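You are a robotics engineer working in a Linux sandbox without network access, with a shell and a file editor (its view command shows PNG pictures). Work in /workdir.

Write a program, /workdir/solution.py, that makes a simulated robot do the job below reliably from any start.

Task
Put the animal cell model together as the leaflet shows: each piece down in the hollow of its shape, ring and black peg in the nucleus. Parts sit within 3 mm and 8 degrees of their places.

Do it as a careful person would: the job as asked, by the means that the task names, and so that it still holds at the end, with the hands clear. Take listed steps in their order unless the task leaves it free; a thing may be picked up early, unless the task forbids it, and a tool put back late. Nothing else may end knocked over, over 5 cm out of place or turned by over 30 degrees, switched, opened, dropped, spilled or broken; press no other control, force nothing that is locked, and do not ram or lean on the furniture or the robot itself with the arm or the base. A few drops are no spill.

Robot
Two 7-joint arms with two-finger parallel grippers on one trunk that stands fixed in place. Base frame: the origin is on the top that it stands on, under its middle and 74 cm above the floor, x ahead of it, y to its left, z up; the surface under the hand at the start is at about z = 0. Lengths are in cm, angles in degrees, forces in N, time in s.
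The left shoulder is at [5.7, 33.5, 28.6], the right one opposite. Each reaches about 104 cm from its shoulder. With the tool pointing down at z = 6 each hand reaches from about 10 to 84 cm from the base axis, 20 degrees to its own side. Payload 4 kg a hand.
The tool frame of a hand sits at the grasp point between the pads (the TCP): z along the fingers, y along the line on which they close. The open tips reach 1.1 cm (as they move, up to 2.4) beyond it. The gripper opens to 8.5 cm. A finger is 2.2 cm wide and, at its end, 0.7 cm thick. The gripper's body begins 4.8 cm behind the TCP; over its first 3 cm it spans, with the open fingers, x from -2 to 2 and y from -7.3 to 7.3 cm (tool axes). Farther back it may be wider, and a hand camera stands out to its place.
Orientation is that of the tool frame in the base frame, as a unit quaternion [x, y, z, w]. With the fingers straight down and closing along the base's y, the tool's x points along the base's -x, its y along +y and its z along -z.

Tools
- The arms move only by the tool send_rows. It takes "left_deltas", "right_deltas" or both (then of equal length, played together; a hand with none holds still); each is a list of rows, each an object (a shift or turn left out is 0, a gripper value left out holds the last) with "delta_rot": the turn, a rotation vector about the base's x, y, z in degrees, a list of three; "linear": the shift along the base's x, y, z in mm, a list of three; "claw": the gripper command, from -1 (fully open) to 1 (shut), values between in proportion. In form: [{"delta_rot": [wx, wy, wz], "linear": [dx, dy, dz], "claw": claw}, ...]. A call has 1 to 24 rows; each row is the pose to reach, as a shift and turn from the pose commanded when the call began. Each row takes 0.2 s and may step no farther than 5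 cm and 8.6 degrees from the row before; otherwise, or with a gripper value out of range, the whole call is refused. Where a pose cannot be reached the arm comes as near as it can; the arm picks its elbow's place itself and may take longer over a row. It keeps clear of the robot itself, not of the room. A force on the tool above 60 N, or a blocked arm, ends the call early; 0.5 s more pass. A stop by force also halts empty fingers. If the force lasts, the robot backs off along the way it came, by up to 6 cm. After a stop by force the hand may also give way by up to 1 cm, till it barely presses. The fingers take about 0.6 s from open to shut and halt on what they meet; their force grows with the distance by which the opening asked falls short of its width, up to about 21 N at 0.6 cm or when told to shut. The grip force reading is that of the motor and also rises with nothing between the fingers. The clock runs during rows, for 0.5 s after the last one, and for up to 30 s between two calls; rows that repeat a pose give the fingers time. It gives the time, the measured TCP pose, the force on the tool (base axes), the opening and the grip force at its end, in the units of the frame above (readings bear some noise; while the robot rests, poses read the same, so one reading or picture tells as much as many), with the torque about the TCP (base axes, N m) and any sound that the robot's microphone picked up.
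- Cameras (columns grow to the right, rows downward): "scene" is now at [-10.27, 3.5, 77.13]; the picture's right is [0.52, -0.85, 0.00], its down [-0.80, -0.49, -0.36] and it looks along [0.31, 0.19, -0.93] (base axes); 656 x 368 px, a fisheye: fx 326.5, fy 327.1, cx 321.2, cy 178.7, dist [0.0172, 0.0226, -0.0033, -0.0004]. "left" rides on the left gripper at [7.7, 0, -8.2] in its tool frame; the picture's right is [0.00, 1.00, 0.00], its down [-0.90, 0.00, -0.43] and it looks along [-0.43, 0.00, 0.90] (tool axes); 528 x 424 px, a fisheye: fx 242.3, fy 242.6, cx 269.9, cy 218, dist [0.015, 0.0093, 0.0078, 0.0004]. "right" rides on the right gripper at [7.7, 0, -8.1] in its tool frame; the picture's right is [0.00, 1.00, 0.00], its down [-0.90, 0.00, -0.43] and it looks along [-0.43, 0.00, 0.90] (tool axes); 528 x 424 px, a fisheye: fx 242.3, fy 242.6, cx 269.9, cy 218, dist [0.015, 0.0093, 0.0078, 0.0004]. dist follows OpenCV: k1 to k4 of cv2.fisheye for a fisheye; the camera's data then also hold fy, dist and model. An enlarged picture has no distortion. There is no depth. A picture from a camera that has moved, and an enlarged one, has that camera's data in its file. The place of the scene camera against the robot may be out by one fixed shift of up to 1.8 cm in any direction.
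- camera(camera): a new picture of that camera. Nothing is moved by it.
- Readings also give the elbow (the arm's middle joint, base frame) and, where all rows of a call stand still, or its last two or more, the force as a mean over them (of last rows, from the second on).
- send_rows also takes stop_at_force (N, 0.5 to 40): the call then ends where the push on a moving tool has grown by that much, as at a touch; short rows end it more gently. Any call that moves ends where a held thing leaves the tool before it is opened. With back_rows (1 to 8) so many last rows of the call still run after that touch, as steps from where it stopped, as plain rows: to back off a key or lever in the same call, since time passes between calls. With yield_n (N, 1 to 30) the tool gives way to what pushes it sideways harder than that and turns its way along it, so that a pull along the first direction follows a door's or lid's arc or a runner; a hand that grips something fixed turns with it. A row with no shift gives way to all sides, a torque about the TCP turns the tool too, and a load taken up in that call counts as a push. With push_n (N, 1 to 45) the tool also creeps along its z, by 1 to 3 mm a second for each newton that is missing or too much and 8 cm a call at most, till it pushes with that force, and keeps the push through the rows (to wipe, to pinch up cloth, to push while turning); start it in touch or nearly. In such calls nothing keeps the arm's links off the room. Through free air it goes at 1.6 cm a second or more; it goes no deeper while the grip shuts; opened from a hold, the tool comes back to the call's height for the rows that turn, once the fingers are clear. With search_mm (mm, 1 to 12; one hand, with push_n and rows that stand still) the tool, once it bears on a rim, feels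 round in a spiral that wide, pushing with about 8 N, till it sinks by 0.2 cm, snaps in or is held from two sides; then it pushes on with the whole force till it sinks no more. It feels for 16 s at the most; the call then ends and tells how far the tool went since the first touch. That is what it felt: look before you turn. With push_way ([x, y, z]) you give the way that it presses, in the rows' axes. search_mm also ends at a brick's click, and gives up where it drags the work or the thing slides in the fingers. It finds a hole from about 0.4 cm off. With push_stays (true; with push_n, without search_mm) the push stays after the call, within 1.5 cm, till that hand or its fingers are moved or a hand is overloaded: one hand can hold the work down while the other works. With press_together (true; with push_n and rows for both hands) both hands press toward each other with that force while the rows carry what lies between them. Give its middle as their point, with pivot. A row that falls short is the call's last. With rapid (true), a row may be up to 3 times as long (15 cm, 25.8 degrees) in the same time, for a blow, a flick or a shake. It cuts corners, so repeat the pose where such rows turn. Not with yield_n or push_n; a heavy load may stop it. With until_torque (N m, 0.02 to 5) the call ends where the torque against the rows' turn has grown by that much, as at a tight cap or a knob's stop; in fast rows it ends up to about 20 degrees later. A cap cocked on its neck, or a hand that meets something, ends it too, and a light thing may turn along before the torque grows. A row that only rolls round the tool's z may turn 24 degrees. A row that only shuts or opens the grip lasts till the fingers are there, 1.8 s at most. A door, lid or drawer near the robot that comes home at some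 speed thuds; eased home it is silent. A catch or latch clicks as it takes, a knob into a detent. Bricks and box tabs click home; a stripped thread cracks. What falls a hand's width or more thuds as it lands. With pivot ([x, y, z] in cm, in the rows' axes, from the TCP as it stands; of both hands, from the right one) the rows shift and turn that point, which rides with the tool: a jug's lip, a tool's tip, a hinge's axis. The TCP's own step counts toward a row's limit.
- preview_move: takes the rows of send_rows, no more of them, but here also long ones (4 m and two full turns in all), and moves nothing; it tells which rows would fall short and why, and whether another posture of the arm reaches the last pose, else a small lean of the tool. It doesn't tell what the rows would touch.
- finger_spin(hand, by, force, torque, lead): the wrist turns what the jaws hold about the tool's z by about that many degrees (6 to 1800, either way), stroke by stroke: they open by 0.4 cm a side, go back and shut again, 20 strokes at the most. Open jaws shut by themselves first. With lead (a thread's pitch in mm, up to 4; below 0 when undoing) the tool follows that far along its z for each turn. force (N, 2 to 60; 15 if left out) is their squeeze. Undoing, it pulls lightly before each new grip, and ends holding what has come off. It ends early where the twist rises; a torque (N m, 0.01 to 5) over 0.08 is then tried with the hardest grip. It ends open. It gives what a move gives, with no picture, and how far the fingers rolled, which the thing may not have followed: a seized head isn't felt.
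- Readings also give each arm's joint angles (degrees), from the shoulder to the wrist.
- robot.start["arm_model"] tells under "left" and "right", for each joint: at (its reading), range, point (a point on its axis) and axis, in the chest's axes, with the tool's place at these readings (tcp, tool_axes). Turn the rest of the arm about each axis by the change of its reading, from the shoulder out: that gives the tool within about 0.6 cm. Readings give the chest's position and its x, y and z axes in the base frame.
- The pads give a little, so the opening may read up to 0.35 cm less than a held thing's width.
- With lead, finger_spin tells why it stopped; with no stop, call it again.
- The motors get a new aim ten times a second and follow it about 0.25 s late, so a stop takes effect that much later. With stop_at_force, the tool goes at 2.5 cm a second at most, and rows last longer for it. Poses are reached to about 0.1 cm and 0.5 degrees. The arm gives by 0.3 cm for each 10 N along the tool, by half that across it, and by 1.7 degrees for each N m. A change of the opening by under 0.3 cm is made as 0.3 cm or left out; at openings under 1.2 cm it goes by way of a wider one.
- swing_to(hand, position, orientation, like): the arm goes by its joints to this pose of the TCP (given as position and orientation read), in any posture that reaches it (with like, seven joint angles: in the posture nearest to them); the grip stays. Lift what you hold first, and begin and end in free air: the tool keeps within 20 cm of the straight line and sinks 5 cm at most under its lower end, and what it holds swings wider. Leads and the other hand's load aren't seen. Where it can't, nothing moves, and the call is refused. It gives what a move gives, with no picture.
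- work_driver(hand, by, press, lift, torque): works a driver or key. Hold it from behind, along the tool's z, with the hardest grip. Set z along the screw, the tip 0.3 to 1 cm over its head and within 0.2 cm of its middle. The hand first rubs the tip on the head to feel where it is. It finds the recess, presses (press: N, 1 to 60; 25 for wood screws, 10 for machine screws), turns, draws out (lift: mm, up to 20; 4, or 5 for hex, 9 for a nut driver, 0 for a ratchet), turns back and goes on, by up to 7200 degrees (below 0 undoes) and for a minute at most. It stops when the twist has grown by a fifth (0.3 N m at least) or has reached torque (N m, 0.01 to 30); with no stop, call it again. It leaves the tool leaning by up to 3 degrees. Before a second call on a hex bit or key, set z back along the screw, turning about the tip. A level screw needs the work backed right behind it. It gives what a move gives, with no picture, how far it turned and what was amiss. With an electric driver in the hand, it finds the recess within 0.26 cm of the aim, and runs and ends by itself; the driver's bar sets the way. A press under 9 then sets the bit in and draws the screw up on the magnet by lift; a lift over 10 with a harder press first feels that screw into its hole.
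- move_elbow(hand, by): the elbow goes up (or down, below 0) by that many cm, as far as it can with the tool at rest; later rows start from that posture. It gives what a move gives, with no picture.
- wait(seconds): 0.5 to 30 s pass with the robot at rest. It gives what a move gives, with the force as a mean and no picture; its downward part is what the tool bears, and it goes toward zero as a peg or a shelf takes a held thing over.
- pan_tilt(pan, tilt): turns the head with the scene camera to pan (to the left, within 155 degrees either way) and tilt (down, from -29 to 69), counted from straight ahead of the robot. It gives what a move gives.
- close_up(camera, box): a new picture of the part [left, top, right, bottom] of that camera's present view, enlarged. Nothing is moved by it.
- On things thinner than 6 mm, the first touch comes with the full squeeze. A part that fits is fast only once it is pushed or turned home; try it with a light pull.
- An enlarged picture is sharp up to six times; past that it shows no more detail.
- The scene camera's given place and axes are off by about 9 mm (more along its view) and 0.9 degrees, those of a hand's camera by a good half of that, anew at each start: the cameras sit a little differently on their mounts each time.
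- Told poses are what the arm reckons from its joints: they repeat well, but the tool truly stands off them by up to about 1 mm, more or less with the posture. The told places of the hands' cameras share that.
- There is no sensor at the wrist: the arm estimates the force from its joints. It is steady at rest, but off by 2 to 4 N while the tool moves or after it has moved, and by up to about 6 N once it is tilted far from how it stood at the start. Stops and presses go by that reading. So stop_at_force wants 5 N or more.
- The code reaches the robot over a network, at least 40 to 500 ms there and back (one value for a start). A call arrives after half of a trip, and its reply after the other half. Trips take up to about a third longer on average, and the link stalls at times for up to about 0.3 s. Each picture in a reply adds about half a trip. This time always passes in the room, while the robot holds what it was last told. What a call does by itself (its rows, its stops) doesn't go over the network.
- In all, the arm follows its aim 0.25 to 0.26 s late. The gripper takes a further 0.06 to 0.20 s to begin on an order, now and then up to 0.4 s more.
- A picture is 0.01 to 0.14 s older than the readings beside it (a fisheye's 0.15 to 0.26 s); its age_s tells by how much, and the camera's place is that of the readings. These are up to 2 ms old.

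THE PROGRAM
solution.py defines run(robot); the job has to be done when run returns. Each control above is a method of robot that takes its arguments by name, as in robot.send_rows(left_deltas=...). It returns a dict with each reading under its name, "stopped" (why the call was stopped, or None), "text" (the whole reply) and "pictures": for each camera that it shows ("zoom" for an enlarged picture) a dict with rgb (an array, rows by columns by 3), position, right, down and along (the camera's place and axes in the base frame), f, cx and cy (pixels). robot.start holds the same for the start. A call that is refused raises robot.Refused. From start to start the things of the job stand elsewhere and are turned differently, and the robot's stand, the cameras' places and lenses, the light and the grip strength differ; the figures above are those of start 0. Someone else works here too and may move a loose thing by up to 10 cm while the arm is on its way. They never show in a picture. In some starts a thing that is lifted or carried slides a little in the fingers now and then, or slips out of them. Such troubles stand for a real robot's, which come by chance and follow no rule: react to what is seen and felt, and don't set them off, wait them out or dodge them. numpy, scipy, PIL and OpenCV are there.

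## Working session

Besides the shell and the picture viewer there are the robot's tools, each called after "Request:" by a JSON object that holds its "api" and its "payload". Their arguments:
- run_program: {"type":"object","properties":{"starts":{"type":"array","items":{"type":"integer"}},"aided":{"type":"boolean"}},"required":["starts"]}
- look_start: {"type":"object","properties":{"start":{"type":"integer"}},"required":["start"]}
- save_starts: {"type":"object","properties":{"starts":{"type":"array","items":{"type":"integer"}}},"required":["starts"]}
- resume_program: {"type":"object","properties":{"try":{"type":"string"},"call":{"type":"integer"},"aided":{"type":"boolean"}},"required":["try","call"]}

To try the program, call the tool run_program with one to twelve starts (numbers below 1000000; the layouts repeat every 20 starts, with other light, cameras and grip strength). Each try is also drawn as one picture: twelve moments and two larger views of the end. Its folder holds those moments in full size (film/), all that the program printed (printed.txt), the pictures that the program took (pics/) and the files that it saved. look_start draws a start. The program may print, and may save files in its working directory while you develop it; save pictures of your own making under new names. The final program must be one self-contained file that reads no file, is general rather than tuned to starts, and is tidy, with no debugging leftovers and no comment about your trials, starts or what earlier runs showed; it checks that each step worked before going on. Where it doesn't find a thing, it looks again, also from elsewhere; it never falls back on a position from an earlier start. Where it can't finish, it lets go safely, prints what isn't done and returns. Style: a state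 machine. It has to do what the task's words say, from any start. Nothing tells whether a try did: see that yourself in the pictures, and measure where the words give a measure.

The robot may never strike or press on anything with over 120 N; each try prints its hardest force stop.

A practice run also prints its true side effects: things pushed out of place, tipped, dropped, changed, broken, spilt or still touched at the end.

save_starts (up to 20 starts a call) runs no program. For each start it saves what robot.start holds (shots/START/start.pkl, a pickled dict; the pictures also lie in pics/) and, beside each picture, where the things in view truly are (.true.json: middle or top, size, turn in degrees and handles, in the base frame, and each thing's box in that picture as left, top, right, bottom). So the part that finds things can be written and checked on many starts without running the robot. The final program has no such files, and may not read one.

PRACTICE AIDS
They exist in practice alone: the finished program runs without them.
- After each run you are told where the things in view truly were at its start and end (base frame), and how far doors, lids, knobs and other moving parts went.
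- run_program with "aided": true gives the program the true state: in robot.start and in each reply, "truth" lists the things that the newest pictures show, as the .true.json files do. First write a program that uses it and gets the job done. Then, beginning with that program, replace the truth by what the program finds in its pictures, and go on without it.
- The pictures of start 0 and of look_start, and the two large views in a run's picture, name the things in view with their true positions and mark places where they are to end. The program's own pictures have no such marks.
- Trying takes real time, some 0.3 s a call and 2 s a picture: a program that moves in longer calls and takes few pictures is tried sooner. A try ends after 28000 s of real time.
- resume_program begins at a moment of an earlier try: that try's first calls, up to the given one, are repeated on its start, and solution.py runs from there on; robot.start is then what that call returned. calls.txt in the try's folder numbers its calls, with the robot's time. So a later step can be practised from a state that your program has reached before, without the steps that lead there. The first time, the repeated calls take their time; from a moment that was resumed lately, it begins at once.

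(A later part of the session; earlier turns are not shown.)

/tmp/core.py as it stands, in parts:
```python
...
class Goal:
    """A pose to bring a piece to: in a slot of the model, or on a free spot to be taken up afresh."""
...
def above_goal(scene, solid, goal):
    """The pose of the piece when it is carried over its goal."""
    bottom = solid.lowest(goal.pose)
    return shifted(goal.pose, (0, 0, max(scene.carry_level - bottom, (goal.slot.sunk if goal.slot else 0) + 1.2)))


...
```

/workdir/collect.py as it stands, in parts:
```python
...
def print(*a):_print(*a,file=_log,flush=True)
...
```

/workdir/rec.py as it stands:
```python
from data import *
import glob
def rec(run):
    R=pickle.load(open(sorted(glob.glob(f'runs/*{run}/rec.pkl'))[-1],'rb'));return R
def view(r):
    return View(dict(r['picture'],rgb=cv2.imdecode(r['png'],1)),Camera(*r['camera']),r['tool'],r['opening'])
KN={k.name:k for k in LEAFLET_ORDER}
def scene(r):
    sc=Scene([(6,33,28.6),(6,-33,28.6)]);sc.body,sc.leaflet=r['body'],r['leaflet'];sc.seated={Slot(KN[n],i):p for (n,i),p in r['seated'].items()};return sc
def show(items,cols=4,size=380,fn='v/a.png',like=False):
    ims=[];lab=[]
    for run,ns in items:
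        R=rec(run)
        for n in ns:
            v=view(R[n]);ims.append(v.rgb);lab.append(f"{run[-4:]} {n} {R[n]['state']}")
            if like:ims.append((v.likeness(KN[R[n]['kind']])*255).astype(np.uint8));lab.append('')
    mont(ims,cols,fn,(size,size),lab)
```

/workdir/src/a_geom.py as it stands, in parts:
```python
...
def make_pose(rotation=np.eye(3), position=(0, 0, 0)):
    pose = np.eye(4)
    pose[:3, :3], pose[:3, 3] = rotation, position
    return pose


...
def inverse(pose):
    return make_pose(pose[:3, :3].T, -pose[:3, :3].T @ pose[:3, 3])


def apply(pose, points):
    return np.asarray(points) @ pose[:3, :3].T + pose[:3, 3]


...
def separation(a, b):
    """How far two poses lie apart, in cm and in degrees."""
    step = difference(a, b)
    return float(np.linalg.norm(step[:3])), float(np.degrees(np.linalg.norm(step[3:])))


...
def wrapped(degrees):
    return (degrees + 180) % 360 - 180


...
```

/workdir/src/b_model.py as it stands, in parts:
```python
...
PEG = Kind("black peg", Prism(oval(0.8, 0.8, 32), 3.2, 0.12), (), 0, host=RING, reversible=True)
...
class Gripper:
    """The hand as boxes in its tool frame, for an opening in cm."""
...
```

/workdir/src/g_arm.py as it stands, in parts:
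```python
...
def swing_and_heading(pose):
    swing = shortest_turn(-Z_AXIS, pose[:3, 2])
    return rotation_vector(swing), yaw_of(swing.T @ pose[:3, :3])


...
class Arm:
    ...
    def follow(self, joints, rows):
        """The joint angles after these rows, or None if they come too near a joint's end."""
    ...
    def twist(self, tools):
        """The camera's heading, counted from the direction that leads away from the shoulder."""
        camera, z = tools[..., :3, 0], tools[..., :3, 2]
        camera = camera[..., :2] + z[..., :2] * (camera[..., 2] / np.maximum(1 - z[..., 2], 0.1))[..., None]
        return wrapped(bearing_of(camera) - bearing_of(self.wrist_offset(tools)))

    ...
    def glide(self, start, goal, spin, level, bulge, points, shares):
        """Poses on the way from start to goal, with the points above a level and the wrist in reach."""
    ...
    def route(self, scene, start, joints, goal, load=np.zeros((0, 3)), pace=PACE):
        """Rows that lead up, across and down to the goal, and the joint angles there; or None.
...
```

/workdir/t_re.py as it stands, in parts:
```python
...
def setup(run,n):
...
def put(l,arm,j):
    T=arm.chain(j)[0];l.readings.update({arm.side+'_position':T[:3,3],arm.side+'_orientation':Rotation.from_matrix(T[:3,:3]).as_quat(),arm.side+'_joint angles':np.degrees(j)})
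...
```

```bash
cd /workdir && cat > t24.py <<'EOF'
from t_re import *
R,r,l,arms,sc=setup('014_start234',38);arm=arms['left'];put(l,arm,r['joints'])
print(separation(arm.tool,r['tool']),np.degrees(arm.limits).round())
pick=R[35]['tool'];held0=R[36]['in_hand'];ih=r['in_hand']
P=make_pose((pick@held0)[:3,:3],(27.7,47.5,2.24))
load=apply(ih,PEG.solid.surface[::3])
print(sc.carry_level,apply(r['tool'],np.vstack([Gripper.HULL,load]))[:,2].min())
for name,h in (('bad',ih),('nominal',held0)):
    goal=above_goal(sc,PEG.solid,Goal(P))@inverse(h)
    print(name,goal[:3,3].round(1),arm.twist(r['tool']),arm.twist(goal),bool(arm.route(sc,r['tool'],r['joints'],goal,load,3.0)),apply(goal,Gripper.HULL)[:,2].min(),apply(goal,load)[:,2].min())
    rows=arm.glide(r['tool'],goal,wrapped(swing_and_heading(goal)[1]-swing_and_heading(r['tool'])[1]),sc.carry_level,0,np.vstack([Gripper.HULL,load]),np.linspace(0,1,15))
    j=r['joints']
    for w in rows:
        j=arm.follow(j,[w])
        if j is None:print('fail');break
        last=j
    print(np.degrees(last).round())
EOF
python3 t24.py
```

```text
(0.03890429101302583, 0.13095742549944753) [[-175.  175.]
 [-126.  126.]
 [-175.  175.]
 [   2.  145.]
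 [-175.  175.]
 [-117.  117.]
 [-175.  175.]]
7.1 6.769133365967789
bad [27.3 47.6 11.4] 114.2139549494043 108.49710197136534 False 8.733066127089373 7.100335440539773
fail
[-16.  11.  15. 144. -45.  19. -74.]
nominal [27.7 47.5 11.6] 114.2139549494043 131.48234343870428 True 9.212730634324073 7.228978796532341
[   0.   15.   41.  137.  -19.   33. -109.]
```

```bash
cd /workdir && wc -l src/*.py && awk 'length>120' src/*.py && cat mk.py && cat src/i_job.py
```

```text
   244 src/a_geom.py
   204 src/b_model.py
   389 src/c_view.py
   280 src/d_pieces.py
   256 src/f_scene.py
   323 src/g_arm.py
   294 src/h_plan.py
   538 src/i_job.py
  2528 total
import dev,sys
open('/workdir/solution.py','w').write(dev.source('' if 'final' in sys.argv else open('/workdir/trace.py').read()))


# ---------------------------------------------------------------------------------------------
# The job
# ---------------------------------------------------------------------------------------------

class State(Enum):
    START = auto()
    FIND_BODY = auto()
    CALIBRATE = auto()
    SURVEY = auto()
    CHOOSE = auto()
    SEEK = auto()
    INSPECT = auto()
    PLAN = auto()
    PUSH = auto()
    GRASP = auto()
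    CARRY = auto()
    ALIGN = auto()
    INSERT = auto()
    CHECK = auto()
    SET_DOWN = auto()
    PUT_BACK = auto()
    DROPPED = auto()
    RECOVER = auto()
    REVIEW = auto()
    PARK = auto()
    DONE = auto()


class Job:
    """The state machine. Each state has a method of its name, which returns the next state."""
    TRIES_PER_PIECE, SEARCHES, REVIEWS, RECOVERIES, MOST_STEPS = 14, 4, 3, 12, 1500

    def __init__(self, robot):
        link = Link(robot)
        self.arm, self.idle = Arm(link, "right"), Arm(link, "left")
        self.scene = Scene([self.arm.shoulder, self.idle.shoulder])
        self.calibrated, self.handed_over, self.tumbled = set(), set(), set()
        self.overviews = []
        self.tries, self.searches = Counter(), Counter()
        self.body_searches = self.reviews = self.recoveries = 0
        self.kind = self.point = self.pose = self.move = self.in_hand = self.grip_width = None
        self.swapped = self.body_trusted = False
        self.misses = self.doubts = 0

    def run(self):
        state = State.START
        for _ in range(self.MOST_STEPS):
            try:
                state = getattr(self, state.name.lower())()
            except Exception as trouble:
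                print(f"{state.name} went wrong: {trouble!r}")
                state = State.DONE if state is State.PARK else State.RECOVER
            if state is State.DONE:
                break
        else:
            self.park()
        missing = [slot.kind.name for slot in SLOTS if slot not in self.scene.seated]
        print(f"Not in place: {', '.join(missing)}." if missing else "The cell model is complete.")

    # Finding the way about

    def start(self):
        self.idle.go_home(self.scene)
        self.arm.go_home(self.scene)
        return State.FIND_BODY

    def find_body(self):
        self.body_searches += 1
        if self.body_searches > 5 or not self.locate_body() or not self.locate_leaflet():
            return State.PARK
        return State.CALIBRATE

    def calibrate(self):
        arm, scene, sightings = self.arm, self.scene, []
        side = np.sign(arm.twist(arm.tool))
        for along, distance, slant, twist in ((0, 36, (-14, 8), 110), (9, 20, (0, 0), 30), (-9, 20, (0, 0), 30),
                                              (0, 22, (-12, -8), -70)):
            point = apply(scene.body, (along, 0, Body.TOP))
            view = arm.look(scene, point, distance, distance / 2, slant, twist=side * twist)
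            if view:
                fit = refine_body([view], scene.body, (), (1.2, 0.8, 0.5, 0.3, 0.15, 0.1), UNCALIBRATED)
                sightings += [(view, fit.pose)] * (fit.quality > 0.5)
        if len(sightings) < 3:
            return State.FIND_BODY
        camera, body, error = calibrate(sightings)
        if error > 0.035:
            return State.FIND_BODY
        arm.camera, scene.body = camera, body
        if not self.calibrated:
            scene.leaflet = search_leaflet([view.through(camera) for view in self.overviews])[0]
        self.calibrated.add(arm)
        self.take_in(sightings[0][0].through(camera))
        return State.SURVEY

    def survey(self):
        self.sweep((12, 0))
        if self.idle in self.calibrated:
            return State.CHOOSE
        self.swap()
        return State.CALIBRATE

    # Choosing the next piece and finding out how it lies

    def choose(self):
        scene = self.scene
        kinds = [kind for kind in scene.loose_kinds
                 if kind.host not in scene.loose_kinds and self.tries[kind] < self.TRIES_PER_PIECE * kind.count]
        if not kinds:
            return State.REVIEW
        self.kind = kind = kinds[0]
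        least = 0.45 if self.searches[kind] < self.SEARCHES - 1 else 0.15
        known = sorted((sighting for sighting in scene.sightings if sighting.kind is kind and sighting.weight > least),
                       key=lambda sighting: -sighting.weight)[:len(scene.vacant(kind))]
        if not known:
            return State.SEEK
        sighting = min(known, key=lambda s: np.linalg.norm(s.point - self.arm.tool[:3, 3]) + 40 * (s.weight < 0.7))
        scene.sightings.remove(sighting)
        return self.turn_to(sighting.point)

    def seek(self):
        """Looks for a missing piece: round the body, then all over the table from ever new sides."""
        scene, count = self.scene, self.searches[self.kind]
        self.searches[self.kind] += 1
        if count >= self.SEARCHES:
            self.tries[self.kind] = self.TRIES_PER_PIECE * self.kind.count
        elif count == 0:
            for along in (-14, 14):
                self.look_round(scene.body[:3, 3] + (along, 0, 2))
        else:
            for _ in range(2):
                self.sweep(((-12, 0), (0, 18), (0, -18))[count % 3], (0, 21, 41, 56))
                self.swap()
        return State.CHOOSE

    def inspect(self):
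        """Measures the piece from two sides, and from more where it lies or fits badly."""
        scene, kind = self.scene, self.kind
        self.tries[kind] += 1
        if self.tries[kind] > self.TRIES_PER_PIECE * kind.count:
            return State.CHOOSE
        self.arm.raise_elbow()
        slant = turn(Z_AXIS, 137 * self.doubts)[:2, 0] * min(14, 14 * self.doubts)
        self.doubts += 1
        views, blobs = [], []
        while len(blobs) < 2:
            blobs += self.sight(views, slant)
            if views[-1] is None:
                return self.lost() if self.swapped else self.hand_over()
            if len(views) > 2 * len(blobs):
                return self.lost()
        self.point, apart = meeting_point(blobs)
        if apart > 0.8 or not -0.5 < self.point[2] < 9:
            self.point = blobs[-1].view.on_level(blobs[-1].middle, 2.0)
            return self.lost()
        if BODY.plate.distance(apply(inverse(scene.body), self.point)) < 2 and not self.track_body(views):
            self.locate_body()
        fit = fit_piece(blobs, scene.solids(), kind in self.tumbled)
        lying = lean_of(fit.pose) > 45
        if lying:
            self.tumbled.add(kind)
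        if fit.quality < 0.6 or lying and not kind.reversible:
            for slant in [sign * 42 * unit(fit.pose[:2, 2]) for sign in (1, -1)] if lying else [(0, 0)]:
                blobs += self.sight(views, slant)
            fit = fit_piece(blobs, scene.solids(), kind in self.tumbled)
        if fit.quality < 0.4 or not scene.allows(kind.solid, fit.pose):
            return State.CHOOSE
        self.pose, self.doubts = levelled(kind, fit.pose), 0
        scene.forget(kind, self.pose)
        for slot in scene.vacant(kind):
            if scene.is_in(slot, self.pose):
                scene.seat(slot, self.pose)
                return State.CHOOSE
            if scene.is_in(slot, self.pose, slack=1.6) and self.confirm(slot):
                return State.CHOOSE
        scene.map_ground([blob.view for blob in blobs], (kind.solid, self.pose))
        return State.PLAN

    def plan(self):
        scene, kind, pose = self.scene, self.kind, self.pose
        move = plan_for_slot(scene, self.arm, kind, pose)
        if not self.swapped and kind not in self.handed_over and (move is None or move.cost > 9):
            rival = plan_for_slot(scene, self.idle, kind, pose, preview=False)
            if rival and rival.cost + 4 < (move.cost if move else 18):
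                return self.hand_over()
        taker = min((self.arm, self.idle), key=lambda arm: self.slot_discomfort(arm) + (arm is self.idle))
        self.move = move or plan_for_spot(scene, self.arm, taker, kind, pose)
        if self.move:
            return State.GRASP
        self.move = plan_for_push(scene, self.arm, kind, pose) if kind in self.handed_over else None
        if self.move:
            return State.PUSH
        if not self.swapped:
            return self.hand_over()
        self.tries[kind] += 3
        scene.remember(kind, self.point, 0.5)
        return State.CHOOSE

    # Moving a piece

    def push(self):
        """Pushes a piece out of a place where the open fingers cannot get at it."""
        arm, move, point = self.arm, self.move, self.move.pose[:3, 3]
        if arm.go(self.scene, above_pick(self.scene, self.kind.solid, move.pose, move.hold), opening=0):
            if arm.feel(move.pose @ move.hold.tool, 0.5):
                arm.feel(move.goal.pose @ move.hold.tool, 0.5, force=10)
                point = (arm.tool @ inverse(move.hold.tool))[:3, 3]
                arm.play([shifted(arm.tool, 0.6 * unit(move.pose[:3, 3] - point))])
            arm.back_out(6)
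        self.handed_over.discard(self.kind)
        return self.turn_to(point)

    def grasp(self):
        arm, scene, kind, move = self.arm, self.scene, self.kind, self.move
        if not arm.go(scene, above_pick(scene, kind.solid, move.pose, move.hold), opening=move.opening):
            return State.INSPECT
        view = arm.picture(move.pose[:3, 3], kind.solid.radius + 2)
        fit = refine_piece([view], kind, move.pose, scene.solids(),
                           leeway=(1, 1, 0.01, 0.1, 0.1, 10 if kind.symmetry else 0.1))
        shift, angle = separation(fit.pose, move.pose)
        if fit.quality < 0.35 or shift > 0.45 or angle > 7:
            return State.INSPECT
        move.pose = fit.pose
        pick = move.pose @ move.hold.tool
        arm.play([shifted(pick, way_out(pick) * ((arm.tool - pick)[:3, 3] @ way_out(pick)))])
        arm.feel(pick, 0.5)
        short = apply(inverse(pick), arm.tool[:3, 3])
        if np.linalg.norm(short) < 0.3:
            arm.grip(0)
            self.grip_width = arm.opening
            if abs(self.grip_width - move.hold.width + 0.1) < 0.45:
                self.in_hand = shifted(inverse(move.hold.tool), -short * (1, 0, 1))
                self.misses, self.body_trusted = 0, False
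                self.handed_over.discard(kind)
                arm.back_out(max(scene.carry_level - kind.solid.lowest(self.held), 2.0))
                return State.CARRY if self.holding() else State.DROPPED
            arm.grip(move.opening)
        arm.back_out(4)
        return State.INSPECT

    def carry(self):
        move = self.move
        if not self.bring(above_goal(self.scene, self.kind.solid, move.goal)):
            return State.PUT_BACK if self.holding() else State.DROPPED
        return State.ALIGN if move.goal.slot else State.SET_DOWN

    def align(self):
        """Brings the piece just over its hollow, measuring both in the same pictures."""
        arm, scene, move, solid = self.arm, self.scene, self.move, self.kind.solid
        for height in (0.7, 0.35):
            view = arm.picture(self.held[:3, 3] - (0, 0, 1), max(6.5, solid.radius + 1.5))
            if not self.holding():
                return State.DROPPED
            if not self.measure_held(view):
                return State.PUT_BACK
            body = scene.body
            tracked = self.track_body([view], [(solid, self.held)]) or self.body_trusted
            self.body_trusted = tracked or self.locate_body(opening=None)
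            move.goal.pose = scene.body @ inverse(body) @ move.goal.pose
            if not tracked:
                return State.CARRY if self.body_trusted else State.PUT_BACK
            hold = Hold(inverse(self.in_hand), move.hold.width)
            if not hand_fits(scene, solid, move.goal.pose, hold, move.release, -0.3):
                return State.PUT_BACK
            over = self.tool_at_goal(move.goal.slot.sunk + height)
            arm.play(straight(arm.tool, shifted(over, (0, 0, max(arm.tool[2, 3] - over[2, 3], 0))), 1.0))
            if not arm.feel(over, 0.5):
                return self.miss()
        return State.INSERT

    def insert(self):
        arm, rim = self.arm, self.move.goal.slot.sunk
        goal = self.tool_at_goal(0)
        arm.feel(goal, 0.25)
        if self.misses and rim - 0.45 < arm.tool[2, 3] - goal[2, 3] < rim + 0.3:
            arm.feel_round(0.4)
        if not self.holding():
            return State.DROPPED
        if arm.tool[2, 3] - goal[2, 3] > rim - 0.45:
            return self.miss()
        self.let_go(self.move.release)
        return State.CHECK

    def check(self):
        slot, scene = self.move.goal.slot, self.scene
        self.point = (scene.body @ slot.pose)[:3, 3]
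        view = self.arm.picture(self.point, max(6.5, self.kind.solid.radius + 1.5))
        return State.CHOOSE if self.confirm(slot, view) else State.INSPECT

    def set_down(self):
        """Sets the piece on its free spot, to be taken up afresh."""
        self.measure_held(self.arm.picture(self.held[:3, 3], self.kind.solid.radius + 2))
        goal = self.tool_at_goal(-0.25)
        self.arm.play([shifted(goal, (0, 0, self.arm.tool[2, 3] - goal[2, 3]))])
        if self.arm.feel(shifted(goal, (0, 0, 1.0)), 0.5):
            self.arm.feel(goal, 0.2, force=6)
        if not self.holding():
            return State.DROPPED
        point = self.held[:3, 3]
        self.let_go(self.move.release)
        return self.turn_to(point)

    def put_back(self):
        """Returns the piece to where it was taken, or failing that lowers it where it is."""
        move = self.move
        move.goal, move.release = Goal(move.pose), move.opening
        if not self.bring(above_goal(self.scene, self.kind.solid, move.goal)):
            if not self.holding():
                return State.DROPPED
            move.goal = Goal(shifted(self.held, (0, 0, -self.kind.solid.lowest(self.held))))
        return State.SET_DOWN

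    def dropped(self):
        print(f"The {self.kind.name} slipped from the fingers.")
        self.tumbled.add(self.kind)
        self.point = np.r_[self.held[:2, 3], 2.0]
        self.let_go(min(self.grip_width + 0.6, Gripper.FULL))
        return self.lost()

    def recover(self):
        """Goes on from a step that broke off."""
        self.recoveries += 1
        if self.recoveries > self.RECOVERIES:
            return State.PARK
        if self.holding():
            return State.PUT_BACK
        return State.CHOOSE if len(self.calibrated) == 2 else State.FIND_BODY

    # Finishing

    def review(self):
        """Looks the whole model over, and takes up again whatever is not in its place."""
        scene, wrong = self.scene, []
        self.reviews += 1
        if self.reviews > self.REVIEWS or not self.locate_body():
            return State.PARK
        for along in (-6.5, 6.5):
            view = self.arm.look(scene, apply(scene.body, (along, 0, 4)), 26, 11.5)
            shown = [slot for slot in scene.seated if slot.pose[0, 3] * along > 0]
            wrong += [slot for slot in shown if not self.confirm(slot, view)]
        for slot in wrong:
            del scene.seated[slot]
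            scene.remember(slot.kind, (scene.body @ slot.pose)[:3, 3], 1.0)
        if len(scene.seated) == len(SLOTS):
            return State.PARK
        self.tries, self.searches = Counter({kind: count // 2 for kind, count in self.tries.items()}), Counter()
        return State.CHOOSE

    def park(self):
        if self.holding():
            self.put_back()
            self.set_down()
        self.arm.go_home(self.scene)
        return State.DONE

    # Looking

    def locate_body(self, opening=Gripper.FULL):
        """Finds the body from high above, from one place after another."""
        for x, y in ((32, 5), (30, -12), (30, 22), (42, 5), (22, 5)):
            view = self.arm.look(self.scene, np.array([x, y, 2.0]), 46, 24, (8, 0), opening=opening)
            if view:
                body = refine_body([view], search_body(view), (), (0.8, 0.5, 0.3, 0.2)).pose
                solids = [(slot.kind.solid, body @ pose) for slot, pose in self.scene.seated.items()]
                fit = refine_body([view], body, solids, (0.4, 0.3, 0.2, 0.15), UNCALIBRATED)
                if fit.quality > 0.5 and fit.count > 50:
                    self.scene.body = refine_body([view], body, solids, (0.8, 0.4, 0.3, 0.2)).pose
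                    self.overviews = [view]
                    return True
        print("The cell body was not found.")
        return False

    def locate_leaflet(self):
        """Finds the leaflet in the overview, or else in views of the far side of the table."""
        gains = self.arm.camera.gains * colour_gains(self.overviews, self.scene.body)
        camera = Camera(self.arm.camera.correction, gains)
        for y in (5, -15, 25, None):
            leaflet, share = search_leaflet([view.through(camera) for view in self.overviews])
            if share > 0.4:
                self.scene.leaflet = leaflet
                return True
            if y is not None:
                self.overviews += filter(None, [self.arm.look(self.scene, np.array([52.0, y, 6]), 46, 26, (-22, 0))])
        print("The leaflet was not found.")
        return False

    def take_in(self, view):
        if view:
            self.scene.notice(view)
            self.scene.map_ground([view])

    def sweep(self, slant, rows=(21, 41)):
        """Looks over the arm's own side of the table."""
        for aside in rows:
            middle = np.array([33, self.scene.body[1, 3] + np.sign(self.arm.shoulder[1]) * aside, 1])
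            view = self.arm.look(self.scene, middle, 38, 22, slant)
            if view:
                self.take_in(view)
                for along in (-11, 11):
                    self.take_in(self.arm.picture(middle + (along, 0, 0), 14))

    def look_round(self, point):
        view = self.arm.look(self.scene, point, 33, 16)
        self.take_in(view)
        return view

    def sight(self, views, slant):
        """The piece's blob, if any, in one more view from near, which is added to the views."""
        half = max(7, self.kind.solid.radius + 2.7)
        views.append(self.arm.look(self.scene, self.point, 21, half, slant, filter(None, views)))
        for again in (True, False):
            blobs = self.scene.blobs(views[-1], [self.kind]) if views[-1] else []
            blobs = [blob for blob in blobs if blob.misses(self.point) < 5 and blob.weight > 0.05]
            if not blobs:
                return []
            blob = max(blobs, key=lambda blob: blob.weight - 0.12 * blob.misses(self.point))
            centred, point = blob.misses(self.point) < 2, blob.view.on_level(blob.middle, self.point[2])
            if len(views) == 1:
                self.point = point
            if blob.whole and centred or not again:
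                return [blob]
            views[-1] = self.arm.picture(point, half)

    def track_body(self, views, solids=()):
        """Measures the body afresh in views from near. Tells whether it is still about where it was."""
        views = [view for view in views if view]
        fits = [self.scene.fit_body(views, solids)]
        if fits[0].count < 30 or fits[0].quality < 0.6:
            wide = self.arm.picture(views[-1].on_level(views[-1].size * (0.5, 0.3), Body.TOP), 20)
            fits.append(self.scene.fit_body(views + [wide], solids))
        fits = [fit for fit in fits if fit.quality > 0.5 and fit.count >= 20]
        if fits:
            self.scene.body = fits[-1].pose
        return bool(fits)

    def lost(self):
        """Looks round the place where the piece was last thought to be."""
        self.scene.sightings = [s for s in self.scene.sightings
                                if s.kind is not self.kind or np.linalg.norm(s.point[:2] - self.point[:2]) > 12]
        self.look_round(self.point)
        return State.CHOOSE

    def confirm(self, slot, view=None):
        """Whether a piece sits in its slot, by this view or else by two or three more from near."""
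        scene, kind = self.scene, slot.kind
        spin = 10 if kind.symmetry else 0.1

        def seen_in(views, leeway, least):
            if not all(views) or not self.track_body(views, [(kind.solid, scene.body @ slot.pose)]):
                return False
            place, others = scene.body @ slot.pose, scene.solids(slot)
            fits = [refine_piece(views, kind, place, others, reaches, leeway=(*leeway, spin))
                    for reaches in ((0.2, 0.12, 0.08, 0.06), (0.4, 0.25, 0.15, 0.08, 0.06))]
            fit = max(fits, key=lambda fit: fit.quality)
            if fit.quality < least or not scene.is_in(slot, fit.pose):
                return False
            coloured = any(shows_colour(view, kind, fit.pose, others) for view in views)
            if not coloured or shows_top(views, kind, fit.pose, others) is False:
                return False
            scene.seat(slot, fit.pose)
            return True

        if seen_in([view], (1, 1, 0.01, 0.1, 0.1), 0.55):
            return True
        views = []
        for _ in range(3):
            views.append(self.arm.look(scene, (scene.body @ slot.pose)[:3, 3], 19, 7, unlike=filter(None, views)))
            if len(views) > 1 and seen_in(views, (1, 1, 1, 5, 5), 0.38):
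                return True
        return False

    # Choosing and changing hands

    def slot_discomfort(self, arm):
        return min(arm.discomfort((self.scene.body @ slot.pose)[:3, 3]) for slot in self.scene.vacant(self.kind))

    def turn_to(self, point):
        """Takes up the piece at this point with the arm that suits it best."""
        self.point, self.swapped = point, False
        active, idle = (arm.discomfort(point) + self.slot_discomfort(arm) for arm in (self.arm, self.idle))
        if idle + 2 < active:
            self.swap()
        return State.INSPECT

    def swap(self):
        self.arm.go_home(self.scene)
        self.arm, self.idle = self.idle, self.arm

    def hand_over(self):
        self.swap()
        self.swapped = True
        self.handed_over.add(self.kind)
        return State.INSPECT

    # The piece in the hand

    @property
    def held(self):
        return self.arm.tool @ self.in_hand

    def holding(self):
        return self.in_hand is not None and self.arm.opening > max(self.grip_width - 0.5, 0.6)

    def measure_held(self, view):
        """Measures how the piece sits in the fingers. Tells whether that could be made out."""
        fit = refine_held(view, self.kind, self.held, self.scene.solids())
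        if fit.quality > 0.45:
            self.in_hand = inverse(self.arm.tool) @ fit.pose
        return fit.quality > 0.45

    def miss(self):
        """Lifts the piece off what it met, to try once more or to give it up."""
        self.misses, self.body_trusted = self.misses + 1, False
        self.arm.back_out(1.5 if self.misses < 3 else 3)
        return State.ALIGN if self.misses < 3 else State.PUT_BACK

    def tool_at_goal(self, height):
        """The tool's pose with the piece this high over its goal."""
        goal, offset = self.move.goal, np.array([0, 0, height], float)
        if goal.slot and goal.slot.kind.host:
            host = Slot(goal.slot.kind.host, 0)
            offset += 0.7 * self.scene.body[:3, :3] @ (self.scene.seated[host] - host.pose)[:3, 3]
        return shifted(goal.pose, offset) @ inverse(self.in_hand)

    def bring(self, pose):
        """Carries the piece to a pose. Tells whether it is there, still in the hand."""
        load = apply(self.in_hand, self.kind.solid.surface[::3])
        return self.arm.go(self.scene, pose @ inverse(self.in_hand), load, CARRY_PACE) and self.holding()

    def let_go(self, opening):
        self.arm.grip(opening)
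        self.in_hand = None
        self.arm.back_out(4)


def run(robot):
    Job(robot).run()
```

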